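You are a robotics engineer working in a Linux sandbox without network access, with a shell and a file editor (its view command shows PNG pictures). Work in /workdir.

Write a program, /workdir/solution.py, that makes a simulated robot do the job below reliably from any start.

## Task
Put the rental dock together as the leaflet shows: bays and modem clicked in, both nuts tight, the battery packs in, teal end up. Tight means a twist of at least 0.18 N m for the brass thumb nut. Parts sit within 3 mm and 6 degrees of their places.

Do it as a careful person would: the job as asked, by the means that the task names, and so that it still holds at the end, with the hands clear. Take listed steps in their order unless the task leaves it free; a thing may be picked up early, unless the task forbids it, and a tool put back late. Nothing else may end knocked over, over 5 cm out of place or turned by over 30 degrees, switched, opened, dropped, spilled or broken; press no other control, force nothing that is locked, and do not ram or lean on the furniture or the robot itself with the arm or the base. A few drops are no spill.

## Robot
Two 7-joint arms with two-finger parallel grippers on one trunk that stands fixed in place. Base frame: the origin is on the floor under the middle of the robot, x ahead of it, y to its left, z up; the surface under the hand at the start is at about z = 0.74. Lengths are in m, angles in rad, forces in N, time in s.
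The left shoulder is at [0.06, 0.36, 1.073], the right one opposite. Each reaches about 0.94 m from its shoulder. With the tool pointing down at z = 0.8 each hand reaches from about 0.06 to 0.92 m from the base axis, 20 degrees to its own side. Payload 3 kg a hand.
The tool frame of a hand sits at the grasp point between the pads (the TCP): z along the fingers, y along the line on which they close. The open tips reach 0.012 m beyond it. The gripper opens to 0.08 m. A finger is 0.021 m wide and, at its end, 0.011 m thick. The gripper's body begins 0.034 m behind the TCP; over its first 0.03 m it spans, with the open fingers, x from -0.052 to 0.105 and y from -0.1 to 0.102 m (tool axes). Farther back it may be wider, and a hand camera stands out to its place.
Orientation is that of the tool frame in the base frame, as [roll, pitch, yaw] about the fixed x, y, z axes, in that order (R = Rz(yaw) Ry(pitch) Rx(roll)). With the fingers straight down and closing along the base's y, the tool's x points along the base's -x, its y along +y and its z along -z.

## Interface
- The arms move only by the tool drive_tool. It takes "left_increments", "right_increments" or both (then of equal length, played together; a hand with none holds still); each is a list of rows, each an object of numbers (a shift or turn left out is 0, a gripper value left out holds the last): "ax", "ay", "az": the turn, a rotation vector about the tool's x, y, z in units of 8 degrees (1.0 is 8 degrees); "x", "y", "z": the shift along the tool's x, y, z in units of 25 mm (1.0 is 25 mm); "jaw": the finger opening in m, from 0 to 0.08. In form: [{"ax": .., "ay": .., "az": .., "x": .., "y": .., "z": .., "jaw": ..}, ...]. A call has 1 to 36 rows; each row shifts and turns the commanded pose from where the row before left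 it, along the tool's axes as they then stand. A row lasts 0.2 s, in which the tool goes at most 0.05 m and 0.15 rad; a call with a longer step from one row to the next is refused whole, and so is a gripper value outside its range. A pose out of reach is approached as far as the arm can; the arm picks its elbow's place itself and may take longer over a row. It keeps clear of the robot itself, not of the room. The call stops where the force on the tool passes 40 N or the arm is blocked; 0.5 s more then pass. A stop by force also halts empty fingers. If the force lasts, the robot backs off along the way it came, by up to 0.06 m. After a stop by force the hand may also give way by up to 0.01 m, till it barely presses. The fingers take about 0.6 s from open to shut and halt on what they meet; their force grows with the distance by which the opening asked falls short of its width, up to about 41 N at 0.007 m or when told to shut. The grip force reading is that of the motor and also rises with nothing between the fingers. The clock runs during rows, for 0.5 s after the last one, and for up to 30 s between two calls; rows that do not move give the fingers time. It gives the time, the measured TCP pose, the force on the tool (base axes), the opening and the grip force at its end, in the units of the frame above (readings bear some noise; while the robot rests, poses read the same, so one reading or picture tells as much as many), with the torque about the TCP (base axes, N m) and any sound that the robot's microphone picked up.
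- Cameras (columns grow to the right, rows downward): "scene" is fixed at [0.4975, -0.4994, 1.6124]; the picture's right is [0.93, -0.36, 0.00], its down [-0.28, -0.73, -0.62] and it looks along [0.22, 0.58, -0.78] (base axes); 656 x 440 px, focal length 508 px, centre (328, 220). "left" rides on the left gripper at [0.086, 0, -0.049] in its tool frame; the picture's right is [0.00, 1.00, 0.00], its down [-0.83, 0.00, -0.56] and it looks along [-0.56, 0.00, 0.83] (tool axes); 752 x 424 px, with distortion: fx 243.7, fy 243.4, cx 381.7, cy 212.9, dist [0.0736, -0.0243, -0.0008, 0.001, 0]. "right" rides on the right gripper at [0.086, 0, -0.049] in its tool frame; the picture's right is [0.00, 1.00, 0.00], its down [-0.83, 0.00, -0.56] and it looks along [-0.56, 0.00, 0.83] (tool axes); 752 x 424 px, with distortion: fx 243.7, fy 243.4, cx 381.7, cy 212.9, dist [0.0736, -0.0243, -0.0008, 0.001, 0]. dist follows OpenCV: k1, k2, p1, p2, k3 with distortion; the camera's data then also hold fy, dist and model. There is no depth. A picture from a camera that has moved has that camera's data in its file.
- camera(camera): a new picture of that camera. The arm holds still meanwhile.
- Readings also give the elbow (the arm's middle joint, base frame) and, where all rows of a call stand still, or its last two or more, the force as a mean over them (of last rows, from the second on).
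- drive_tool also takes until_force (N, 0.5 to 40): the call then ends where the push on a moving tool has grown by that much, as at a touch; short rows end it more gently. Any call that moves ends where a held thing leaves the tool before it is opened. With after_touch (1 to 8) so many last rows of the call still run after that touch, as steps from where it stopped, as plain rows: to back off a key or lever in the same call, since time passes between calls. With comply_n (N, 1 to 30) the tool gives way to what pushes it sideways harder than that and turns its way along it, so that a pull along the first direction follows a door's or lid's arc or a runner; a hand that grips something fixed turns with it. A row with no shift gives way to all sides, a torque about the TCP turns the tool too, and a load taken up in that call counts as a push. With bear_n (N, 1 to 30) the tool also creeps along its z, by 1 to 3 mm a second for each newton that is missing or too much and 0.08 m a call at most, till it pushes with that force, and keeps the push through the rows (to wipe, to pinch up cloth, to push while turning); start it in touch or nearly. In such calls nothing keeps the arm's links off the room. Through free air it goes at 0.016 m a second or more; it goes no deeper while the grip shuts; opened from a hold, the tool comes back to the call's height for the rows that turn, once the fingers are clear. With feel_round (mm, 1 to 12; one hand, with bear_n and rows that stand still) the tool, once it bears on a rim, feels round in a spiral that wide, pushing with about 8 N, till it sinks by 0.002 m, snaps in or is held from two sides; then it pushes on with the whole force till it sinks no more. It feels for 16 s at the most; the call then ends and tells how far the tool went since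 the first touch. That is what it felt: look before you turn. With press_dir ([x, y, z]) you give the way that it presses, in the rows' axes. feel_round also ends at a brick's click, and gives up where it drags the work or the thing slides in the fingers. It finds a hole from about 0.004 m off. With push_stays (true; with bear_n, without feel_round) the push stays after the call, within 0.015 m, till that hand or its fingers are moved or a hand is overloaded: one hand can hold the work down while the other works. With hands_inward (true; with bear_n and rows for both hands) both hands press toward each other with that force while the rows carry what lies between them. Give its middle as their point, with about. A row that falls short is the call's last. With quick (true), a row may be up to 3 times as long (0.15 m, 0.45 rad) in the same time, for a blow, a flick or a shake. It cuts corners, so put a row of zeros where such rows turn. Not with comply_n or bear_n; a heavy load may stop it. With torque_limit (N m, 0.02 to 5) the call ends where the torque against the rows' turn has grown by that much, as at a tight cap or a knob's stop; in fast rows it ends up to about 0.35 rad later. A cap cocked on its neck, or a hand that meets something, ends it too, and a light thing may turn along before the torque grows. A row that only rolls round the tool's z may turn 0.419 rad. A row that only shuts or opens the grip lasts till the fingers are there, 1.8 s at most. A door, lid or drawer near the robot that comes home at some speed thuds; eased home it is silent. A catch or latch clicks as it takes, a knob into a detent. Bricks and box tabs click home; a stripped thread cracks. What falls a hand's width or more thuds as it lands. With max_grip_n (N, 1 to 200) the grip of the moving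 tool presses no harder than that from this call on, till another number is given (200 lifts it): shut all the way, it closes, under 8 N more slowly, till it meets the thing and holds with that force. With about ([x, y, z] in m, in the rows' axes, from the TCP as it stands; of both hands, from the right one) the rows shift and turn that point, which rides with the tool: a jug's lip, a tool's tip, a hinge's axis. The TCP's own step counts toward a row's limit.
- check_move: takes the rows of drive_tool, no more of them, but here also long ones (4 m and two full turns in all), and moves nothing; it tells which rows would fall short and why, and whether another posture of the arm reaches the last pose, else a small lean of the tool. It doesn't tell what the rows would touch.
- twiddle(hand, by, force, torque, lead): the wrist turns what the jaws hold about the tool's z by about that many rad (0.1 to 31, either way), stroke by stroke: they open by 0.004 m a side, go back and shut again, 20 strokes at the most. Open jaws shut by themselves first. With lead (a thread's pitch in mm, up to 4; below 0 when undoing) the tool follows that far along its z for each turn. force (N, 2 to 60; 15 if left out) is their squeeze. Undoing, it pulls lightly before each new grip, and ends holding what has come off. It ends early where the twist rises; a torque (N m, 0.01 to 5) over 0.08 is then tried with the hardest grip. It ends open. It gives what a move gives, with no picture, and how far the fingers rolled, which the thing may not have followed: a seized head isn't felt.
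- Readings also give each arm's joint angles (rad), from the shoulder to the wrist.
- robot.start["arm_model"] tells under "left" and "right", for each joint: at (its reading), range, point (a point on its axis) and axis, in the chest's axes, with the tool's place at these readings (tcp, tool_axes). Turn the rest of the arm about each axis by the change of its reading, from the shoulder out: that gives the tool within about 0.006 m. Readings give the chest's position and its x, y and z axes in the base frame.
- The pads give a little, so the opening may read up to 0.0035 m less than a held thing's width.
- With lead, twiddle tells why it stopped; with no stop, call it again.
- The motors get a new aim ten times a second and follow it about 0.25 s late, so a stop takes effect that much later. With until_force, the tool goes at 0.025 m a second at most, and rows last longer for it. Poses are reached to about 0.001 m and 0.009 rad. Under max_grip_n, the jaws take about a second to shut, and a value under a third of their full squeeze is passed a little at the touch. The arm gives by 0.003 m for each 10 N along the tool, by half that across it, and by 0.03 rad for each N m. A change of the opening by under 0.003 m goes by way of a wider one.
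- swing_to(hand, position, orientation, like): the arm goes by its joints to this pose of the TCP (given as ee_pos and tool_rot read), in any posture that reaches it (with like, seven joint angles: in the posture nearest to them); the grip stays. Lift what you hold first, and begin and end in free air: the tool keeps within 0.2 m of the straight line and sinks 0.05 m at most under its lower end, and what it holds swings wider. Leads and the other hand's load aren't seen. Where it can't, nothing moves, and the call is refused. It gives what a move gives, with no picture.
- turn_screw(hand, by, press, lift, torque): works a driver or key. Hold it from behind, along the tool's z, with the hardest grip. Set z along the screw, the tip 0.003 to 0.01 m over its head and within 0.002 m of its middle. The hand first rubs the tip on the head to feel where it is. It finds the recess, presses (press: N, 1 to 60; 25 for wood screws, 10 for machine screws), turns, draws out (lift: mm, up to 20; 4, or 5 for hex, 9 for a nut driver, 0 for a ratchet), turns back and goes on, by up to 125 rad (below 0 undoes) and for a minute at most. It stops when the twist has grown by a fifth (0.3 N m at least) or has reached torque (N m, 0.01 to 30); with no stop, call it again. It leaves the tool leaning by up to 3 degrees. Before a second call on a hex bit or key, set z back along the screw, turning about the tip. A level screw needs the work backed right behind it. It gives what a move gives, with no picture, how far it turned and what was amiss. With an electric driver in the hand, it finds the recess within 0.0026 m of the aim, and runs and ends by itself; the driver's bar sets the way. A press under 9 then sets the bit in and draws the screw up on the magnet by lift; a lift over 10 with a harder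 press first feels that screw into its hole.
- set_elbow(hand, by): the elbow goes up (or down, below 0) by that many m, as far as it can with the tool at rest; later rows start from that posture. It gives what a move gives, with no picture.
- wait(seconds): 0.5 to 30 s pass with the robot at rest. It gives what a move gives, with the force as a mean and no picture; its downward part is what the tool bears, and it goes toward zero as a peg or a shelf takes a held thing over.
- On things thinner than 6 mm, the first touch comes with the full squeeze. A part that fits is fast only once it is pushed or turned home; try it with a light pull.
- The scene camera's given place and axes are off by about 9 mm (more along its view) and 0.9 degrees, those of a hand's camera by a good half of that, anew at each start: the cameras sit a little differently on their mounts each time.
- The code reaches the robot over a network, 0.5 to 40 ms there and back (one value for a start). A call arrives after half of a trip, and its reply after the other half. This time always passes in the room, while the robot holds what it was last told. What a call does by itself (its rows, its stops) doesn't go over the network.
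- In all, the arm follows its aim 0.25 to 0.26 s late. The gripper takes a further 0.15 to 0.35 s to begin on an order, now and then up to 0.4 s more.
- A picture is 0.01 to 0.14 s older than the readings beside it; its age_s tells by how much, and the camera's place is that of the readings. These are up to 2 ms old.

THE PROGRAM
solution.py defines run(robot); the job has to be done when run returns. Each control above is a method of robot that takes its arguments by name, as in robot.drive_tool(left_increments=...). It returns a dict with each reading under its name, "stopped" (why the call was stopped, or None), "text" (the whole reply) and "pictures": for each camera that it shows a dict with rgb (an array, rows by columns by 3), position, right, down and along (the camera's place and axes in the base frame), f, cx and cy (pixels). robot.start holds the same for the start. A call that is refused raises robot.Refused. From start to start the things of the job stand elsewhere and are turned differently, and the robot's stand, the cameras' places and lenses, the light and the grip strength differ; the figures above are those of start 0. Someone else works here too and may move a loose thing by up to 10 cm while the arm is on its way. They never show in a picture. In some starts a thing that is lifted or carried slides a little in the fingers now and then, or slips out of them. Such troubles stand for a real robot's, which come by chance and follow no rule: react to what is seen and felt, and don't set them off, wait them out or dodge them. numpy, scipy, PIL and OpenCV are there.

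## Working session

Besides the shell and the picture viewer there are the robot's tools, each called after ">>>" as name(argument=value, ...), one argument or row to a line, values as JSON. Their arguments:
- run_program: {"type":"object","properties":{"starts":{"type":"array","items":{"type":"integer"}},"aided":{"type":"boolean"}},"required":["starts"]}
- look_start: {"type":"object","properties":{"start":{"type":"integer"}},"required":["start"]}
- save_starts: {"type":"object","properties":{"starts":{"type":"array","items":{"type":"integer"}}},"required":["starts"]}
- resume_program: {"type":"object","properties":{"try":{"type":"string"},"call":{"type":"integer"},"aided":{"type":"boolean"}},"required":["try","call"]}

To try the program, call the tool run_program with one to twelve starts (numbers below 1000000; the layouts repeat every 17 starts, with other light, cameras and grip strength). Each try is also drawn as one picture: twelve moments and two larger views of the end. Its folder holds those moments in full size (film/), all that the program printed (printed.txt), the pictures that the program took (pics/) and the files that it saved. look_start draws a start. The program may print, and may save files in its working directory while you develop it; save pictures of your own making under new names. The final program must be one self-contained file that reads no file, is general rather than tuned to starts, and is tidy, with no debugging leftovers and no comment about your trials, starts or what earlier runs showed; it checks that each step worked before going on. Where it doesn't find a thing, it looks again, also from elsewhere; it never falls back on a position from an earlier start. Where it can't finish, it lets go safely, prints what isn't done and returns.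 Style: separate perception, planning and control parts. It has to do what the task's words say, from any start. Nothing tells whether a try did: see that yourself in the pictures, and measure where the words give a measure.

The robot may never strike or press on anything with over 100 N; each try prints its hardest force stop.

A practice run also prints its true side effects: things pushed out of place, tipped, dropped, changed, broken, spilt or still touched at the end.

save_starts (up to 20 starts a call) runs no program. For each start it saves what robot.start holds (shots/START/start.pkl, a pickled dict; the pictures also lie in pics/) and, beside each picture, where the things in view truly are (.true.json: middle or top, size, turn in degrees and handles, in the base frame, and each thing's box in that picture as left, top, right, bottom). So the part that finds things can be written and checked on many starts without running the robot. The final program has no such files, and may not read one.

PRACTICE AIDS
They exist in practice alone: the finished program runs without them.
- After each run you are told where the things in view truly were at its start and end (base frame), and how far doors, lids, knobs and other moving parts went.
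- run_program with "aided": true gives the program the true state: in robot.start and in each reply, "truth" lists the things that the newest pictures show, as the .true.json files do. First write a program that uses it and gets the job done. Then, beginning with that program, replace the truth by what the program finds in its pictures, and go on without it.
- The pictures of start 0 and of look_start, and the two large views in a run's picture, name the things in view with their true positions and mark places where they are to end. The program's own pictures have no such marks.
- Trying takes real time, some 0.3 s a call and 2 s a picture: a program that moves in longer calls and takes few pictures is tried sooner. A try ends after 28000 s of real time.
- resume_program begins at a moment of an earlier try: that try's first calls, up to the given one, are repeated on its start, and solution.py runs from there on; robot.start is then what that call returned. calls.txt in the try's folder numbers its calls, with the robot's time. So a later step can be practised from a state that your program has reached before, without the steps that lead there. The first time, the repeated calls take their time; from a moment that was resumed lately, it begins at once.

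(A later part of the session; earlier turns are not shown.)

```bash
cd /workdir && ls && wc -l src/*.py dev/*.py && cat src/00_geometry.py src/10_kit.py
```

```text
dev
mk.py
pics
runs
shots
solution.py
src
start0
summ.py
tmp
    75 src/00_geometry.py
   191 src/10_kit.py
   526 src/20_perception.py
   308 src/30_planning.py
   166 src/40_control.py
   309 src/50_job.py
    55 dev/ba.py
    83 dev/base.py
    20 dev/brief.py
    27 dev/e1.py
    30 dev/e10.py
    19 dev/e11.py
    24 dev/e12.py
    21 dev/e13.py
    19 dev/e14.py
    38 dev/e15.py
    16 dev/e16.py
    38 dev/e17.py
    47 dev/e18.py
    21 dev/e19.py
    17 dev/e2.py
    42 dev/e3.py
    52 dev/e4.py
    27 dev/e5.py
    45 dev/e6.py
    31 dev/e7.py
    21 dev/e8.py
    15 dev/e9.py
    15 dev/f1.py
    94 dev/hook.py
   198 dev/lib.py
    20 dev/m1.py
     6 dev/m2.py
    21 dev/m3.py
    89 dev/meas.py
    13 dev/mont.py
    26 dev/ortho.py
    18 dev/p1.py
    14 dev/p2.py
    11 dev/raw.py
    50 dev/shapes.py
    13 dev/sheet.py
    11 dev/show.py
    19 dev/t1.py
     7 dev/t2.py
    20 dev/t3.py
    20 dev/t4.py
    31 dev/t5.py
    17 dev/t6.py
     9 dev/t7.py
    15 dev/t8.py
    11 dev/v1.py
    19 dev/v2.py
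    12 dev/v3.py
    21 dev/x1.py
  3083 total
"""Puts the power bank rental dock together.

The file has five parts: geometry, the kit's drawings, perception, planning and control.
The job itself, which ties them together, stands at the end.
"""
from collections import namedtuple
from functools import lru_cache
from heapq import merge
from itertools import groupby, islice, product

import cv2
import numpy as np
from scipy.spatial.transform import Rotation

# ======================================================================================
# Geometry: poses are 4 x 4 matrices, lengths are in metres, angles in radians.
# ======================================================================================

MM = 0.001
X, Y, Z = np.eye(3)


def shift(vector):
    pose = np.eye(4)
    pose[:3, 3] = vector
    return pose


def turn(rotation_vector):
    pose = np.eye(4)
    pose[:3, :3] = cv2.Rodrigues(np.asarray(rotation_vector, float))[0]
    return pose


def inverse(pose):
    result = np.eye(4)
    result[:3, :3] = pose[:3, :3].T
    result[:3, 3] = -pose[:3, 3] @ pose[:3, :3]
    return result


def apply(pose, points):
    return np.asarray(points) @ pose[:3, :3].T + pose[:3, 3]


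def nudge(step):
    """The pose of a small step given as shift and rotation vector."""
    return shift(step[:3]) @ turn(step[3:])


def rotation_between(first, second):
    """Rotation vector, in the first pose's axes, that turns it into the second."""
    return Rotation.from_matrix(first[:3, :3].T @ second[:3, :3]).as_rotvec()


def unit(vectors):
    return vectors / np.maximum(np.linalg.norm(vectors, axis=-1, keepdims=True), 1e-12)


def dot(first, second):
    return np.einsum("...i,...i->...", first, second)


def wrap(angle, period=2 * np.pi):
    return (angle + period / 2) % period - period / 2


def heading(pose):
    return np.arctan2(pose[1, 0], pose[0, 0])


def tilt(pose):
    return np.arccos(np.clip(pose[2, 2], -1, 1))


# ======================================================================================
# The kit's drawings, in millimetres. A shape's origin is the middle of its underside and
# its axes are those of the finished dock: x to the back, y to the left, z up.
# ======================================================================================

COLOURS = {
    "room": (75, 70, 64), "wood": (178, 134, 88), "table": (135, 77, 36),
    "teal": (48, 122, 103), "circuit": (43, 78, 47), "steel": (150, 146, 138),
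    "grey": (140, 133, 128), "yellow": (230, 180, 52), "brass": (140, 106, 40), "knurl": (190, 120, 26),
    "green": (52, 66, 62), "black": (30, 29, 27), "card": (238, 206, 135),
    "shade": (40, 39, 38), "bore": (85, 58, 20), "plug": (100, 85, 70), "hand": (1, 1, 1),
}
MATERIALS = list(COLOURS)

Solid = namedtuple("Solid", "material low high round")
Edges = namedtuple("Edges", "point along first second radius solid")


def box(material, middle, size, bottom, top, round_=False):
    middle, half = np.array(middle, float), np.array(size, float) / 2
    return [Solid(MATERIALS.index(material), np.r_[middle - half, bottom] * MM,
                  np.r_[middle + half, top] * MM, round_)]


def cylinder(material, middle, diameter, bottom, top):
    return box(material, middle, (diameter, diameter), bottom, top, True)


def tube(material, middle, size, wall, bottom, top):
    (x, y), (length, width) = middle, size
    return [solid for side in (-0.5, 0.5) for solid in
            box(material, (x + side * (length - wall), y), (wall, width), bottom, top)
            + box(material, (x, y + side * (width - wall)), (length, wall), bottom, top)]


def box_edges(solid, spacing, radii):
    """Points along a box's rounded edges, each with the normals of its two faces."""
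    middle, half = (solid.low + solid.high) / 2, (solid.high - solid.low) / 2
    axes = np.eye(3)
    for a, sign_b, sign_c in product(range(3), (-1, 1), (-1, 1)):
        span, radius = half[a] - 2.5 * MM, radii[a]
        first, second = sign_b * axes[a - 1], sign_c * axes[a - 2]
        if span > 0.6 * MM:
            for place in np.linspace(-span, span, 2 + int(2 * span / spacing)):
                yield (middle + (first + second) * (half - radius) + place * axes[a],
                       axes[a], first, second, radius)


def cylinder_edges(solid, spacing, radii):
    """Points on a cylinder's rims, and on its axis for the outline of its side."""
    middle, half = (solid.low + solid.high) / 2, (solid.high - solid.low) / 2
    for angle in np.linspace(0, 2 * np.pi, max(10, int(7 * half[0] / spacing)), endpoint=False):
        out = np.array([np.cos(angle), np.sin(angle), 0])
        for face in (Z, -Z):
            yield middle + (out + face) * (half - radii[0]), np.cross(Z, out), out, face, radii[0]
    span = half[2] - 2.5 * MM
    if span > 0.6 * MM:
        for place, along in product(np.linspace(-span, span, 2 + int(2 * span / spacing)), (Z, -Z)):
            yield middle + place * Z, along, 0 * Z, 0 * Z, half[0]


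class Shape:
    """A union of boxes and upright cylinders, with sample points along its edges.

    rounding is the radius of the edges, or three of them for those along x, y and z."""

    def __init__(self, solids, spacing=3.0, rounding=0.3):
        self.materials, self.lows, self.highs, self.rounds = map(np.array, zip(*solids))
        self.low, self.high = self.lows.min(0), self.highs.max(0)
        self.middle, self.size = (self.low + self.high) / 2, self.high - self.low
        samples = [(*edge, index) for index, solid in enumerate(solids) for edge in
                   (cylinder_edges if solid.round else box_edges)(solid, spacing * MM, np.ones(3) * rounding * MM)]
        self.edges = edges = Edges(*map(np.array, zip(*samples)))
        self.corners = edges.point + edges.radius[:, None] * (edges.first + edges.second)


class Part(Shape):
    """A part of the kit. Its hull, of one colour class, is what the search looks for;
    half_turn says that it is the same when turned by 180 degrees about its z."""

    def __init__(self, name, solids, hull, spacing, rounding, half_turn=True):
        super().__init__(solids, spacing, rounding)
        self.name, self.half_turn = name, half_turn
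        self.hull = Shape(hull, max(hull[0].high - hull[0].low) / MM / 4, 0)
        self.round = hull[0].round


class Thing:
    """A shape at a pose in the robot's base frame."""

    def __init__(self, shape, pose):
        self.shape, self.pose = shape, pose

    @property
    def middle(self):
        return apply(self.pose, self.shape.middle)

    @property
    def points(self):
        return apply(self.pose, self.shape.corners)

    @property
    def bottom(self):
        return self.points[:, 2].min()


def at(place, height=0):
    return shift(np.r_[place, height] * MM)


ORIGIN = (0, 0)
BAY_PLACES = [(-15, 45), (-15, 0), (-15, -45)]
STUD_PLACES = [(-15, 95), (-15, -95)]
MODEM_PLACE, SIGN_PLACE = (44, 70), (48.1, 0)
FLOOR, RIM, SOCKET_TOP, MODEM_SOCKET_TOP, STUD_TOP = 12, 46, 23, 20.5, 71
PLATE, HOLDER_TOP, BAY_FLOOR = 6, 26, 8

CASE = Part(
    "case",
    tube("teal", ORIGIN, (130, 230.1), 3.6, 0, RIM) + box("circuit", ORIGIN, (122, 221.7), 1, FLOOR)
    + [wall for place in BAY_PLACES for wall in tube("steel", place, (77.2, 30.5), 2.5, FLOOR, SOCKET_TOP)]
    + tube("steel", MODEM_PLACE, (12.7, 26.5), 1.8, FLOOR, MODEM_SOCKET_TOP)
    + [solid for place in STUD_PLACES for solid in
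       cylinder("brass", place, 13.7, FLOOR, RIM - 0.4) + cylinder("steel", place, 7.5, RIM - 0.4, STUD_TOP - 1.3)],
    box("teal", ORIGIN, (130, 230), 0, RIM), 5, (0, 0, 3.2), half_turn=False)
COVER = Part(
    "cover",
    box("green", (-58.2, 0), (13.8, 230.5), 0, PLATE) + box("green", (43.2, 0), (43.8, 230.5), 0, PLATE)
    + [solid for side in (-1, 1) for solid in
       box("green", (0, side * 22.5), (130.2, 19.3), 0, PLATE)
       + box("green", (0, side * 86.55), (130.2, 57.4), 0, PLATE)]
    + [hole for place in STUD_PLACES for hole in cylinder("black", place, 9.9, PLATE - 1, PLATE + 0.05)]
    + tube("green", SIGN_PLACE, (18, 71), 5, PLATE, HOLDER_TOP)
    + box("black", SIGN_PLACE, (8, 61), PLATE, PLATE + 1),
    box("green", ORIGIN, (130, 230), 0, PLATE), 5, 0.3, half_turn=False)
BAY = Part("bay", tube("grey", ORIGIN, (70.2, 23.3), 1.65, 0, 50) + box("grey", ORIGIN, (68, 21), 0, 2)
           + box("shade", ORIGIN, (64, 16.3), 47.2, 47.3), box("grey", ORIGIN, (70, 23), 0, 50), 2.5, (0.1, 0.1, 2.6))
MODEM = Part("modem", box("yellow", ORIGIN, (14, 30), 10, 31) + box("plug", ORIGIN, (6, 20.3), 0, 10),
             box("yellow", ORIGIN, (14, 30), 10, 31), 1.5, 1.3)
NUT = Part("nut", cylinder("knurl", ORIGIN, 26.2, 5, 16) + cylinder("brass", ORIGIN, 26.1, 4.95, 16.05)
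           + cylinder("brass", ORIGIN, 16.3, 0, 5) + cylinder("bore", ORIGIN, 8.5, -0.05, 16.1),
           cylinder("brass", ORIGIN, 26, 5, 16), 1.5, 0.15)
SIGN = Part("sign", box("card", ORIGIN, (3.3, 56), 0, 110), box("card", ORIGIN, (3.3, 56), 0, 110),
            3, 0.25, half_turn=False)
PACK = Part("pack", box("black", ORIGIN, (61.7, 14.6), 0, 118) + box("teal", ORIGIN, (61.7, 14.6), 118, 120)
            + box("teal", ORIGIN, (52, 14.7), 68, 113), box("black", ORIGIN, (62, 15), 0, 120), 3, 1.2)
KIT = {CASE: 1, COVER: 1, PACK: 3, SIGN: 1, BAY: 3, MODEM: 1, NUT: 2}

# The work board with its rails and stands, on its table; the origin is the case's place on it.
BOARD_AREA = np.array([[-125, -380], [295, 380]]) * MM
BOARD = Shape(
    box("wood", (85, 0), (420, 760), -8, 0) + box("table", (250, 0), (790, 800), -30, -8)
    + box("wood", (170, 70), (100, 8), 0, 10) + box("wood", (170, -70), (100, 8), 0, 10)
    + tube("wood", (50, 160), (14, 28), 3, 0, 8) + tube("wood", (165, -260), (15, 67), 5, 0, 25)
    + [wall for y in (-180, -235, -290) for wall in tube("wood", (-25, y), (74, 27), 3.5, 0, 28)], 8)


STANDS = {PACK: [at((-25, y)) for y in (-180, -235, -290)], SIGN: [at((165, -260))]}
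LEAFLET = Shape(box("card", (405, 0), (200, 800), 0, 300), 50)
BOARD_LEVEL, BOARD_THICKNESS, RAIL_HEIGHT = 0.748, 8 * MM, 10 * MM

# The leaflet's steps. A part goes to a place in the case, or in the part of the step that
# is its host. It meets the first rim at the height entry above that place and is past
# all rims below the height inside; push seats it.
Step = namedtuple("Step", "name part host place entry inside push")
STEPS = (
    [Step(f"bay {n}", BAY, None, at(place, FLOOR), (SOCKET_TOP - FLOOR) * MM, 9 * MM, 25)
     for n, place in enumerate(BAY_PLACES, 1)]
    + [Step("modem", MODEM, None, at(MODEM_PLACE, FLOOR), (MODEM_SOCKET_TOP - FLOOR) * MM, 7 * MM, 25),
       Step("cover", COVER, None, at(ORIGIN, RIM), (STUD_TOP - RIM) * MM, 3 * MM, 0)]
    + [Step(f"nut {n}", NUT, None, at(place, RIM + PLATE), (STUD_TOP - RIM - PLATE) * MM, 11 * MM, 0)
       for n, place in enumerate(STUD_PLACES, 1)]
    + [Step("sign", SIGN, "cover", at(SIGN_PLACE, PLATE), (HOLDER_TOP - PLATE) * MM, 4 * MM, 0)]
    + [Step(f"pack {n}", PACK, f"bay {n}", at(ORIGIN, BAY_FLOOR), (50 - BAY_FLOOR) * MM, 4 * MM, 0) for n in (1, 2, 3)])
THREAD_LEAD, THREAD_LENGTH = 1.25 * MM / (2 * np.pi), 7.5 * MM

# The gripper in its tool frame: boxes and balls for its body, a finger's thickness from root to tip.
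HAND = Shape(box("hand", ORIGIN, (64, 204), -125, -33) + box("hand", ORIGIN, (92, 50), -125, -44)
             + box("hand", (7, 0), (122, 94), -125, -48)
             + box("hand", (89, 0), (42, 32), -110, -49) + box("hand", ORIGIN, (120, 120), -280, -125), 100)
HAND_BALLS, BALL_RADIUS = np.array([(0, y, -74) for y in (-57, -25, 25, 57)]) * MM, 50 * MM
FINGER_PROFILE = [(27, -40, -13), (24, -13, -9), (19, -9, -4), (15.5, -4, 1), (13.5, 1, 6), (12, 6, 12)]
WIDEST = 0.08


def finger_shape(opening, margin=0):
    """Both fingers, oversize by a margin in millimetres on all but their inner faces."""
    inner = opening / MM / 2
    return Shape([solid for side in (-1, 1) for thickness, back, front in FINGER_PROFILE for solid in
                  box("hand", (0, side * (inner + thickness / 2 + margin)),
                      (21 + 2 * margin, thickness + 2 * margin), back, front + margin)], 100)
```

```bash
cd /workdir && cat src/20_perception.py
```

```text
# ======================================================================================
# Perception: the drawings are fitted to the hand cameras' pictures.
# ======================================================================================

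OPPONENT = np.array([[0.25, 0.25, 0.25], [0.707, 0, -0.707], [-0.408, 0.816, -0.408]], np.float32)
PALETTE = np.array(list(COLOURS.values()), np.float32)
HAND_MATERIAL = MATERIALS.index("hand")
FARTHEST = 0.55  # pictures from farther away than this tell too little


def tone(rgb):
    """Brightness and two colour ratios, all as logarithms."""
    return np.log(np.maximum(rgb, 0) + 6) @ OPPONENT.T


class Camera:
    """A hand's camera; mount is how it sits compared with what the robot reports."""

    def __init__(self):
        self.mount = np.eye(4)
        self.gain = np.ones(3, np.float32)


class View:
    """One picture, balanced on the board's wood, with the fingers that show in it."""

    def __init__(self, picture, camera, fingers):
        self.camera, self.fingers = camera, fingers
        self.reported = shift(picture["position"])
        axes = np.column_stack([picture["right"], picture["down"], picture["along"]])
        self.reported[:3, :3] = Rotation.from_matrix(axes).as_matrix()
        self.focal = np.array([picture["f"], picture.get("fy", picture["f"])])
        self.centre = np.array([picture["cx"], picture["cy"]]) - 0.5
        self.distortion = np.array(picture.get("dist", np.zeros(5)), float)
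        rgb = cv2.GaussianBlur(np.asarray(picture["rgb"], np.float32), (0, 0), 0.6)
        red, green, blue = rgb[::4, ::4].reshape(-1, 3).T
        wood = (red > 60) & (abs(green - 0.76 * red) < 0.1 * red) & (abs(blue - 0.5 * red) < 0.14 * red)
        if wood.sum() > 1500:
            seen = np.array([np.percentile(channel[wood], 70) for channel in (red, green, blue)])
            camera.gain = (COLOURS["wood"] / seen).astype(np.float32)
        self.rgb = rgb * camera.gain

    @property
    def pose(self):
        return self.reported @ self.camera.mount

    def project(self, points):
        """Pixel places of points; those behind the camera land far outside the picture."""
        local = apply(inverse(self.pose), points)
        depth = np.maximum(local[..., 2], 1e-3)
        x, y = local[..., 0] / depth, local[..., 1] / depth
        k1, k2, p1, p2 = self.distortion[:4]
        r2 = np.minimum(x * x + y * y, 3.6)
        radial = 1 + r2 * (k1 + k2 * r2)
        return self.centre + self.focal * np.stack([x * radial + 2 * p1 * x * y + p2 * (r2 + 2 * x * x),
                                                    y * radial + 2 * p2 * x * y + p1 * (r2 + 2 * y * y)], -1)

    def rays(self, step):
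        """Directions through a grid of pixels."""
        height, width = self.rgb.shape[:2]
        grid = np.stack(np.meshgrid(np.arange(0, width, step), np.arange(0, height, step)), -1) + (step - 1) / 2
        flat = cv2.undistortPoints(((grid - self.centre) / self.focal).reshape(-1, 1, 2), np.eye(3), self.distortion)
        return unit(np.dstack([flat.reshape(grid.shape), np.ones(grid.shape[:2])])) @ self.pose[:3, :3].T

    def contains(self, pixels, border=0):
        height, width = self.rgb.shape[:2]
        return ((pixels >= border) & (pixels <= np.array([width, height]) - 1 - border)).all(-1)


Hits = namedtuple("Hits", "distance material owner solid normal")


def crossings(lows, highs, rays):
    """How far from the origin rays enter and leave the slabs of boxes: by axis, box and ray."""
    reciprocal = (1 / rays.T[:, None]).astype(np.float32, order="C")
    a, b = (corners.T[..., None].astype(np.float32) * reciprocal for corners in (lows, highs))
    return np.minimum(a, b), np.maximum(a, b)


def cast(things, origin, directions):
    """What each ray from the origin meets first."""
    count = len(directions)
    hits = Hits(np.full(count, np.inf), np.zeros(count, int), np.full(count, -1), np.full(count, -1),
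                np.tile(Z, (count, 1)))
    for owner, thing in enumerate(things):
        shape, rotation = thing.shape, thing.pose[:3, :3]
        start, rays = (origin - thing.pose[:3, 3]) @ rotation, directions @ rotation + 1e-12
        near, far = crossings(shape.low[None] - start, shape.high[None] - start, rays)
        chosen = np.flatnonzero(near.max(0)[0] < np.minimum(far.min(0)[0], hits.distance))
        if not len(chosen):
            continue
        rays = rays[chosen]
        near, far = crossings(shape.lows - start, shape.highs - start, rays)
        offsets = (start - (shape.lows + shape.highs) / 2)[:, :2]
        for k in np.flatnonzero(shape.rounds):
            square = dot(rays[:, :2], rays[:, :2])
            closest = -rays[:, :2] @ offsets[k] / square
            radius = (shape.highs[k, 0] - shape.lows[k, 0]) / 2
            half = np.sqrt(np.maximum(closest ** 2 - (offsets[k] @ offsets[k] - radius ** 2) / square, 0))
            near[:2, k], far[:2, k] = closest - half, closest + half
        entry = near.max(0)
        entry[(entry >= far.min(0)) | (entry <= 0)] = np.inf
        distance = entry.min(0)
        nearer = np.flatnonzero(distance < hits.distance[chosen])
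        chosen, solid, distance, rays = chosen[nearer], entry[:, nearer].argmin(0), distance[nearer], rays[nearer]
        axis = near[:, solid, nearer].argmax(0)
        normal = -np.eye(3)[axis] * np.sign(rays)
        curved = shape.rounds[solid] & (axis < 2)
        normal[curved, :2] = unit(offsets[solid] + rays[:, :2] * distance[:, None])[curved]
        hits.distance[chosen], hits.material[chosen] = distance, shape.materials[solid]
        hits.owner[chosen], hits.solid[chosen] = owner, solid
        hits.normal[chosen] = normal @ rotation.T
    return hits


def tone_step(inside, outside):
    """The change of tone across edges; between materials, brightness counts only if it differs much."""
    inner, outer = (tone(PALETTE[hits.material] * (0.65 + 0.35 * np.maximum(hits.normal[:, 2:], -0.4)))
                    for hits in (inside, outside))
    step = outer - inner
    step[:, 0] *= np.where(inside.material == outside.material, 1, np.clip(2.5 * abs(step[:, 0]) - 0.9, 0, 1))
    return step


# An outline's normals are one pixel long, and longer close up, where the drawings' slack shows.
Outline = namedtuple("Outline", "points pixels normals contrast")
SLACK = 0.4 * MM


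def edge_aspect(edges, eye):
    """For edges seen from eye: the way across each in the picture, and how many of its faces show."""
    to_eye = unit(eye[..., None, :] - edges.point)
    across = unit(np.cross(edges.along, to_eye))
    across[dot(across, edges.first + edges.second) < 0] *= -1
    faces = 1 * (dot(edges.first, to_eye) > 0) + (dot(edges.second, to_eye) > 0) + ~edges.first.any(1)
    return across, faces * (abs(dot(edges.along, to_eye)) < 0.97)


def outline(thing, view, others):
    """The points of a thing's edges that should show in a view, with the colour step there."""
    edges, eye = thing.shape.edges, view.pose[:3, 3]
    across, faces = edge_aspect(edges, apply(inverse(thing.pose), eye))
    corner, crease = edges.first + edges.second, faces[:, None] == 2
    points = apply(thing.pose, edges.point + edges.radius[:, None] * np.where(crease, unit(corner), across))
    keep = (faces > 0) & view.contains(view.project(points), 5) & (np.linalg.norm(points - eye, axis=1) < FARTHEST)
    sharp = apply(thing.pose, edges.point + edges.radius[:, None]
                  * np.where(corner.any(1)[:, None], corner, across))[keep]
    points = points[keep]
    across, along = (vectors[keep] @ thing.pose[:3, :3].T for vectors in (across, edges.along))
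    distance = np.linalg.norm(sharp - eye, axis=1)
    aside = across * distance[:, None] / view.focal[0]
    scene = [thing, *others, *view.fingers]
    hits = cast(scene, eye, unit(np.vstack([sharp - aside, sharp + aside]) - eye))
    inside, outside = map(Hits._make, zip(*(np.split(field, 2) for field in hits)))
    contrast = tone_step(inside, outside)
    shows = (inside.owner == 0) & (outside.distance > distance - 5 * MM) & (inside.solid == edges.solid[keep])
    shows &= (outside.material != HAND_MATERIAL) & (np.linalg.norm(contrast, axis=1) > 0.08)
    points, across, along = points[shows], across[shows], along[shows]
    pixels = view.project(points)
    normals = unit(view.project(points + 1e-4 * along) - pixels)[:, ::-1] * (1, -1)
    normals[dot(normals, view.project(points + 1e-4 * across) - pixels) < 0] *= -1
    normals *= np.hypot(1, SLACK * view.focal[0] / distance[shows, None])
    return Outline(points, pixels, normals, contrast[shows])


def find_edges(view, line, reach):
    """How far along its normal each outline point finds its colour step, and whether it does."""
    if not len(line.points):
        return np.zeros(0), np.zeros(0, bool)
    places = np.arange(-reach - 1.5, reach + 1.6, 0.5)
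    grid = line.pixels[:, None] + places[:, None] * line.normals[:, None]
    sideways = line.normals[:, None, ::-1] * (1, -1)
    profile = sum(cv2.remap(view.rgb, (grid + side * sideways).astype(np.float32), None, cv2.INTER_CUBIC)
                  for side in (-1, 0, 1)) / 3
    light, tones, places = abs(profile) ** 1.5 @ OPPONENT.T, tone(profile), places[3:-3]
    strength = np.linalg.norm(light[:, 3:-1] - light[:, 1:-3], axis=2)
    before, here, after = strength[:, :-2], strength[:, 1:-1], strength[:, 2:]
    contrast = line.contrast[:, None]
    evidence = dot(tones[:, 6:] - tones[:, :-6], contrast) / dot(contrast, contrast)
    peaks = (here >= before) & (here > after) & (evidence > 0.2)
    merit = np.where(peaks, np.minimum(evidence, 0.8) * here ** (2 / 3), 0) * np.exp(-(places / reach) ** 2)
    rows, best = np.arange(len(merit)), merit.argmax(1)
    before, here, after = before[rows, best], here[rows, best], after[rows, best]
    return places[best] + 0.25 * (before - after) / np.minimum(before - 2 * here + after, -1e-6), peaks[rows, best]


def outlines(things, view, others):
    """The joint outline of things that may hide each other."""
    lines = [outline(thing, view, [other for other in (*things, *others) if other is not thing]) for thing in things]
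    return Outline(*map(np.concatenate, zip(*lines)))


def agreement(things, views, others):
    """How many points of the things' outline the pictures confirm, and how many they should."""
    confirmed = []
    for view in views:
        offsets, found = find_edges(view, outlines(things, view, others), 2)
        confirmed.extend(found & (abs(offsets) < 1.2))
    return sum(confirmed), len(confirmed)


MOUNT_SPREAD = np.array([8 * MM] * 3 + [0.015] * 3)


def refine(things, views, others, spread, reaches=(4, 2, 2), frame=None, cameras=()):
    """Moves things as one, and the mounts of the cameras named, till their outline lies on the edges.

    spread tells how far they may shift along and turn about the axes of frame."""
    frame = shift(things[0].middle) if frame is None else frame
    within, mounts = [inverse(frame) @ thing.pose for thing in things], [camera.mount for camera in cameras]
    stiffness = np.diag(np.concatenate([spread] + [MOUNT_SPREAD] * len(cameras)) ** -2.0)
    state = np.zeros(len(stiffness))
    for reach in reaches:
        gaps, slopes = [], []
        for view in views:
            line = outlines(things, view, others)
            offsets, found = find_edges(view, line, reach)
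            points, pixels, normals = line.points[found], line.pixels[found], line.normals[found]
            normals /= dot(normals, normals)[:, None]
            gradient = np.stack([dot(view.project(points + 1e-5 * axis) - pixels, normals) / 1e-5
                                 for axis in (X, Y, Z)], -1)
            moved = frame @ shift(state[:3])
            movers = [(moved, 1)] + [(view.pose, -(camera is view.camera)) for camera in cameras]
            slopes.append(np.hstack([sign * part @ pose[:3, :3] for pose, sign in movers
                                     for part in (gradient, np.cross(points - pose[:3, 3], gradient))]))
            gaps.append(offsets[found])
        gaps, slopes = np.concatenate(gaps), np.concatenate(slopes)
        step = np.zeros(len(state))
        for scale in np.geomspace(reach, 0.35 * reach, 8):
            weights = 1 / (1 + ((gaps - slopes @ step) / scale) ** 2) ** 2
            information = slopes.T @ (slopes * weights[:, None]) + stiffness
            step = np.linalg.solve(information, slopes.T @ (weights * gaps) - stiffness @ state)
        state += step
        for thing, pose in zip(things, within):
            thing.pose = frame @ nudge(state[:6]) @ pose
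        for index, (camera, mount) in enumerate(zip(cameras, mounts), 1):
            camera.mount = mount @ nudge(state[6 * index:6 * index + 6])


def colour_mask(part, rgb):
    """Which pixels have the colours of a part."""
    red, green, blue = np.moveaxis(rgb + 3, -1, 0)
    greenish, bluish = np.log(green / red), np.log(blue / green)
    if part in (MODEM, NUT):
        return (bluish < -0.6) & (greenish < -0.05) & (greenish > -0.4 + 0.17 * np.minimum(bluish + 0.7, 0))
    if part is PACK:
        return (bluish > -0.36) & ((greenish > 0.45) | (green < 58) & (greenish > -0.24))
    if part is COVER:
        return (greenish > 0.02) & (greenish < 0.55) & (bluish > -0.17) & (green < 120)
    if part is SIGN:
        return (greenish > -0.21) & (bluish < -0.24) & (bluish > -0.6) & (green > 70) & (greenish < 0.1)
    if part is BAY:
        return (abs(greenish + 0.05) < 0.13) & (bluish > -0.24)
    return greenish > 0.42


class Silhouettes:
    """Scores many poses of a part at once: its colour should lie inside its hull's outline only."""

    CELL = 6

    def __init__(self, part, views, others):
        self.part, self.maps = part, []
        alike = np.flatnonzero(colour_mask(part, PALETTE))
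        for view in views:
            rays = view.rays(self.CELL)
            hits = cast([thing for thing in others if thing.shape is not BOARD] + view.fingers,
                        view.pose[:3, 3], rays.reshape(-1, 3))
            confusing = (np.isin(hits.material, alike) | (hits.material == HAND_MATERIAL)) & (hits.owner >= 0)
            depth = np.where(confusing, 0, hits.distance + 8 * MM).reshape(rays.shape[:2]).astype(np.float32)
            mask = cv2.blur(colour_mask(part, view.rgb).astype(np.float32), (2, 2))
            self.maps.append((view, mask, cv2.erode(depth, np.ones((2, 2)))))

    def _read(self, view, mask, depth, points):
        pixels = view.project(points) + 1
        shows = view.contains(pixels)
        column, row = np.moveaxis(np.where(shows[..., None], pixels, 0).astype(int), -1, 0)
        shows &= np.linalg.norm(points - view.pose[:3, 3], axis=-1) < depth[row // self.CELL, column // self.CELL]
        return mask[row, column], shows

    def presence(self, points):
        """The share of the views that show the part's colour at each point."""
        readings = [self._read(*maps, points) for maps in self.maps]
        return sum(value * shows for value, shows in readings) / (sum(shows for _, shows in readings) + 0.3)

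    def score(self, poses, margin):
        edges, total, weight = self.part.hull.edges, np.zeros(len(poses)), np.zeros(len(poses))
        rotations, places = poses[:, :3, :3], poses[:, None, :3, 3]
        for view, mask, depth in self.maps:
            eyes = ((view.pose[:3, 3] - places) @ rotations)[:, 0]
            distance = np.linalg.norm(eyes - self.part.hull.middle, axis=1)
            across, faces = edge_aspect(edges, eyes)
            pose, edge = np.nonzero((faces == 1) & (distance < FARTHEST)[:, None])
            points, across = (np.einsum("nij,nj->ni", rotations[pose], vectors)
                              for vectors in (edges.point[edge], across[pose, edge]))
            points += places[pose, 0] + edges.radius[edge, None] * across
            aside = across * np.maximum(margin, 2 * distance[pose, None] / view.focal[0])
            (inner, inner_shows), (outer, outer_shows) = (self._read(view, mask, depth, points + side * aside)
                                                          for side in (-1, 1))
            counts = (inner_shows & outer_shows) * np.minimum(0.3 / distance[pose], 1.3) ** 2
            total += np.bincount(pose, counts * (inner - outer), len(poses))
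            weight += np.bincount(pose, counts, len(poses))
        return total / np.maximum(weight + 1, len(edges.point) * (0.12 + 0.04 * len(self.maps)))

    def climb(self, pose, spread, frame=None, rounds=6, count=160):
        """A random search round a pose, narrowing down; returns the best pose and its score."""
        random = np.random.default_rng(0)
        frame = shift(apply(pose, self.part.hull.middle)) if frame is None else frame
        within, best = inverse(frame) @ pose, np.zeros(6)
        for scale in np.geomspace(1, 0.12, rounds):
            steps = best + random.normal(size=(count, 6)) * spread * scale
            steps[0] = best
            moves = np.tile(np.eye(4), (count, 1, 1))
            moves[:, :3, :3], moves[:, :3, 3] = Rotation.from_rotvec(steps[:, 3:]).as_matrix(), steps[:, :3]
            margin = np.clip(scale * max(spread[:3]), 1.5 * MM, 0.3 * np.median(self.part.hull.size))
            scores = self.score(frame @ moves @ within, margin)
            best = steps[scores.argmax()]
        return frame @ nudge(best) @ within, scores.max()


def resting_turns(part):
    """The ways a part's hull can lie."""
    upright, on_x_face, on_y_face = np.eye(4), turn(Y * np.pi / 2), turn(X * np.pi / 2)
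    return {CASE: [upright], COVER: [upright], SIGN: [upright, on_x_face],
            NUT: [upright, on_y_face]}.get(part, [upright, on_x_face, on_y_face])


def lookalikes(part, pose):
    """The poses of a part that give its hull the same place."""
    middle = shift(part.hull.middle)
    axes = [0 * Z] + [Z] * (not part.half_turn) + [X] * (part in (BAY, MODEM, NUT, PACK))
    return [pose @ middle @ turn(axis * np.pi) @ inverse(middle) for axis in axes]


def rough_poses(silhouettes, area, levels, count):
    """The best few poses on a grid over an area, for a part resting at one of the levels."""
    part = silhouettes.part
    step = np.clip(np.median(part.hull.size) / 8, 4 * MM, 12 * MM)
    grid = np.stack(np.meshgrid(*(np.arange(low, high, step) for low, high in area.T), [0]), -1).reshape(-1, 3)
    probes = np.array([0 * X] + [X, Y, -X, -Y] * (part in (CASE, COVER))) * 40 * MM
    poses = []
    for lying, level in product(resting_turns(part), set(levels)):
        lying = shift(Z * (level - apply(lying, part.corners)[:, 2].min())) @ lying
        middle = apply(lying, part.hull.middle)
        presence = silhouettes.presence(grid[:, None] + middle[2] * Z + probes).max(1)
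        likely = np.argsort(-presence)[:min(500, (presence > 0.4).sum())]
        stands_round = part.round and tilt(lying) < 0.1
        for yaw in [0] if stands_round else np.arange(0, np.pi, np.clip(3 * step / max(part.size), 0.15, 0.3)):
            batch = np.tile(turn(Z * yaw) @ shift(middle * (-1, -1, 0)) @ lying, (len(likely), 1, 1))
            batch[:, :3, 3] += grid[likely]
            poses.extend(batch)
    if not poses:
        return []
    poses = np.array(poses)
    scores = np.concatenate([silhouettes.score(chunk, step) for chunk in np.array_split(poses, len(poses) // 2000 + 1)])
    middles = poses[:, :3, :3] @ part.hull.middle + poses[:, :3, 3]
    best = []
    while len(best) < count and scores.max() > 0.25:
        best.append(poses[scores.argmax()])
        alike = abs(poses[:, 2, :3] @ best[-1][2, :3]) > 0.7
        scores[alike & (np.linalg.norm(middles - middles[scores.argmax()], axis=1) < 0.02)] = 0
    return best


FREE = np.array([3 * MM, 3 * MM, 3 * MM, 0.05, 0.05, 0.08])
RESTING = np.array([3 * MM, 3 * MM, 1e-6, 1e-6, 1e-6, 0.08])
GRIPPED = np.array([3 * MM, 0.2 * MM, 3 * MM, 0.005, 0.08, 0.005])
SEATED = np.array([0.5 * MM, 0.5 * MM, 0.5 * MM, 0.03, 0.03, 0.02])
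RESTARTS = np.random.default_rng(0).normal(size=(16, 6)) * np.r_[0, 0, np.linspace(0.7, 2, 14)][:, None]


def share(things, views, others):
    """The part of the things' outline that the pictures confirm."""
    confirmed, expected = agreement(things, views, others)
    return confirmed / max(expected, 20)


def laid_flat(thing, levels):
    """The thing set exactly on the face and level that it nearly lies on, or None."""
    axis = abs(thing.pose[2, :3]).argmax()
    up = thing.pose[:3, axis] * np.sign(thing.pose[2, axis])
    if up[2] < np.cos(0.2):
        return None
    middle = shift(thing.middle)
    flat = Thing(thing.shape, middle @ turn(unit(np.cross(up, Z)) * np.arccos(min(up[2], 1)))
                 @ inverse(middle) @ thing.pose)
    drop = min(np.array(levels) - flat.bottom, key=abs)
    flat.pose = shift(Z * drop) @ flat.pose
    return flat if abs(drop) < 4 * MM else None


def best_fit(part, pose, views, others, levels):
    """Of the poses that look like the one given, the one that fits the edges best, and its share."""
    results = []
    for rank, guess in enumerate(sorted(lookalikes(part, pose), key=lambda pose: round(tilt(pose)))):
        free = Thing(part, guess)
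        refine([free], views, others, FREE, (4, 3, 2))
        flat = laid_flat(free, levels)
        if flat:
            refine([flat], views, others, RESTING, (3, 2))
        for thing, favour in ((flat, 0.06), (free, 0)):
            if thing and thing.bottom > min(levels) - 12 * MM:
                confirmed, expected = agreement([thing], views, others)
                results.append(((confirmed - (0.4 - favour + 0.02 * rank) * expected), thing,
                                confirmed / max(expected, 20)))
    return max(results, key=lambda result: result[0])[1:] if results else (None, 0)


Sighting = namedtuple("Sighting", "quality thing")


def overlap(first, second):
    """Whether the middle of either thing lies in the other's hull."""
    return any((abs(apply(inverse(a.pose), apply(b.pose, b.shape.hull.middle)) - a.shape.hull.middle)
                < a.shape.hull.size / 2 + 5 * MM).all() for a, b in ((first, second), (second, first)))


def search(part, views, others, area, levels):
    """Sightings of a part that rests at one of the levels in an area."""
    silhouettes = Silhouettes(part, views, others)
    sway = min(0.35, 8 * MM / max(part.size))
    spread = np.array([5 * MM, 5 * MM, 5 * MM, sway, sway, 0.12])
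    guesses = rough_poses(silhouettes, area, levels, 4 + 3 * KIT[part])
    sightings = []
    for pose, score in sorted((silhouettes.climb(pose, spread, rounds=4) for pose in guesses), key=lambda c: -c[1]):
        rivals = [quality for quality, thing in sightings if overlap(thing, Thing(part, pose))]
        if score < 0.45 or len(rivals) > 2 or max(rivals, default=0) > 0.75:
            continue
        thing, confirmed = best_fit(part, silhouettes.climb(pose, spread / 2)[0], views, others, levels)
        if thing:
            outlined = max(silhouettes.score(thing.pose[None], 2 * MM)[0], 0)
            sightings.append(Sighting(np.sqrt(confirmed * outlined), thing))
    return sightings


class World:
    """What is known of the work: the board, the case, the loose parts and those built in."""

    SEEN, SURE = 0.42, 0.72  # shares of confirmed outline: a thing counts as there; no better fit is sought

    def __init__(self):
        self.board = self.case = None
        self.loose, self.built = [], {}

    def around(self, thing=None):
        return [other for other in (self.board, self.case, *self.built.values(), *self.loose) if other is not thing]

    def host(self, step):
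        return self.built[step.host] if step.host else self.case

    def goal(self, step):
        """Where a step's part is to sit; a host that is the same half turned counts as facing like the case."""
        host = self.host(step).pose
        yaw = heading(self.case.pose) + wrap(heading(host) - heading(self.case.pose), np.pi)
        return shift(host[:3, 3]) @ turn(Z * yaw) @ step.place

    def missing(self):
        known = [thing.shape for thing in self.around()]
        return [part for part, count in KIT.items() if known.count(part) < count]

    def spot_case(self, views):
        """Finds the case roughly anywhere in front of the robot."""
        sightings = search(CASE, views, [], np.array([[0.4, -0.5], [1.0, 0.5]]), [BOARD_LEVEL])
        if sightings:
            self.case = max(sightings, key=lambda sighting: sighting.quality).thing
            if self.case.pose[0, 0] < 0:
                self.case.pose = self.case.pose @ turn(Z * np.pi)
            self.board = Thing(BOARD, self.case.pose)
        return bool(sightings)

    def calibrate(self, views, wider_views):
        """Finds the case and the cameras' mounts together, from views all round the case."""
        cameras = list(dict.fromkeys(view.camera for view in views))
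        spread = np.array([0.02, 0.02, 0.01, 0.0005, 0.0005, 0.1])
        self.case.pose = shift(np.r_[self.case.pose[:2, 3], BOARD_LEVEL]) @ turn(Z * heading(self.case.pose))
        for camera in cameras:
            own = [view for view in views if view.camera is camera]
            refine([self.case], own, [], spread, (14, 10, 7, 5, 3, 3, 2, 2), cameras=[camera])
        refine([self.case], views + wider_views, [], spread, (3, 2, 2), cameras=cameras)
        self.board.pose = self.case.pose
        return all(share([self.case], [view for view in views if view.camera is camera], []) > 0.55
                   for camera in cameras)

    def expect_in_stands(self):
        self.loose = [Thing(part, self.board.pose @ place) for part, places in STANDS.items() for place in places]

    def follow(self, thing, views, spread=RESTING, frame=None):
        """Fits a thing anew near its last pose, the case with all that is built into it.

        Tells whether the pictures show it there."""
        group = [thing, *self.built.values()] if thing is self.case else [thing]
        others = [other for other in self.around() if other not in group]
        frame, results = shift(thing.middle) if frame is None else frame, []
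        for step in RESTARTS[:3 if thing is self.case else None]:
            moved = frame @ nudge(step * spread) @ inverse(frame)
            trial = [Thing(member.shape, moved @ member.pose) for member in group]
            refine(trial, views, others, spread, (9, 5, 3, 2) if results else (4, 2, 2), moved @ frame)
            results.append((share(trial, views, others) * (1 if results else 1.05), trial))
            if results[-1][0] > self.SURE:
                break
        confirmed, trial = max(results, key=lambda result: result[0])
        if confirmed > self.SEEN:
            for member, fitted in zip(group, trial):
                spin = rotation_between(member.pose, fitted.pose)[2] * member.shape.round
                member.pose = fitted.pose @ turn(Z * -spin)
        return confirmed > self.SEEN

    def drop_absent(self, views):
        """Forgets the loose things that the pictures should show but do not."""
        for thing in list(self.loose):
            confirmed, expected = agreement([thing], views, self.around(thing))
            if expected >= 30 and confirmed < self.SEEN * expected and not self.follow(thing, views):
                self.loose.remove(thing)

    def take_stock(self, views):
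        """Checks what is known against the pictures and searches them for what is missing."""
        self.drop_absent(views)
        level = self.board.pose[2, 3]
        area = self.board.pose[:2, 3] + BOARD_AREA + [[-0.03], [0.03]]
        for group in ([COVER], [PACK, SIGN], [BAY], [MODEM, NUT]):
            sightings = [sighting for part in group if part in self.missing() for sighting in
                         search(part, views, self.around(), area, [level, level + RAIL_HEIGHT * (part is COVER)])]
            for quality, thing in sorted(sightings, key=lambda sighting: -sighting.quality):
                taken = any(overlap(thing, other) for other in self.loose)
                if quality > self.SEEN and thing.shape in self.missing() and not taken:
                    self.loose.append(thing)
```

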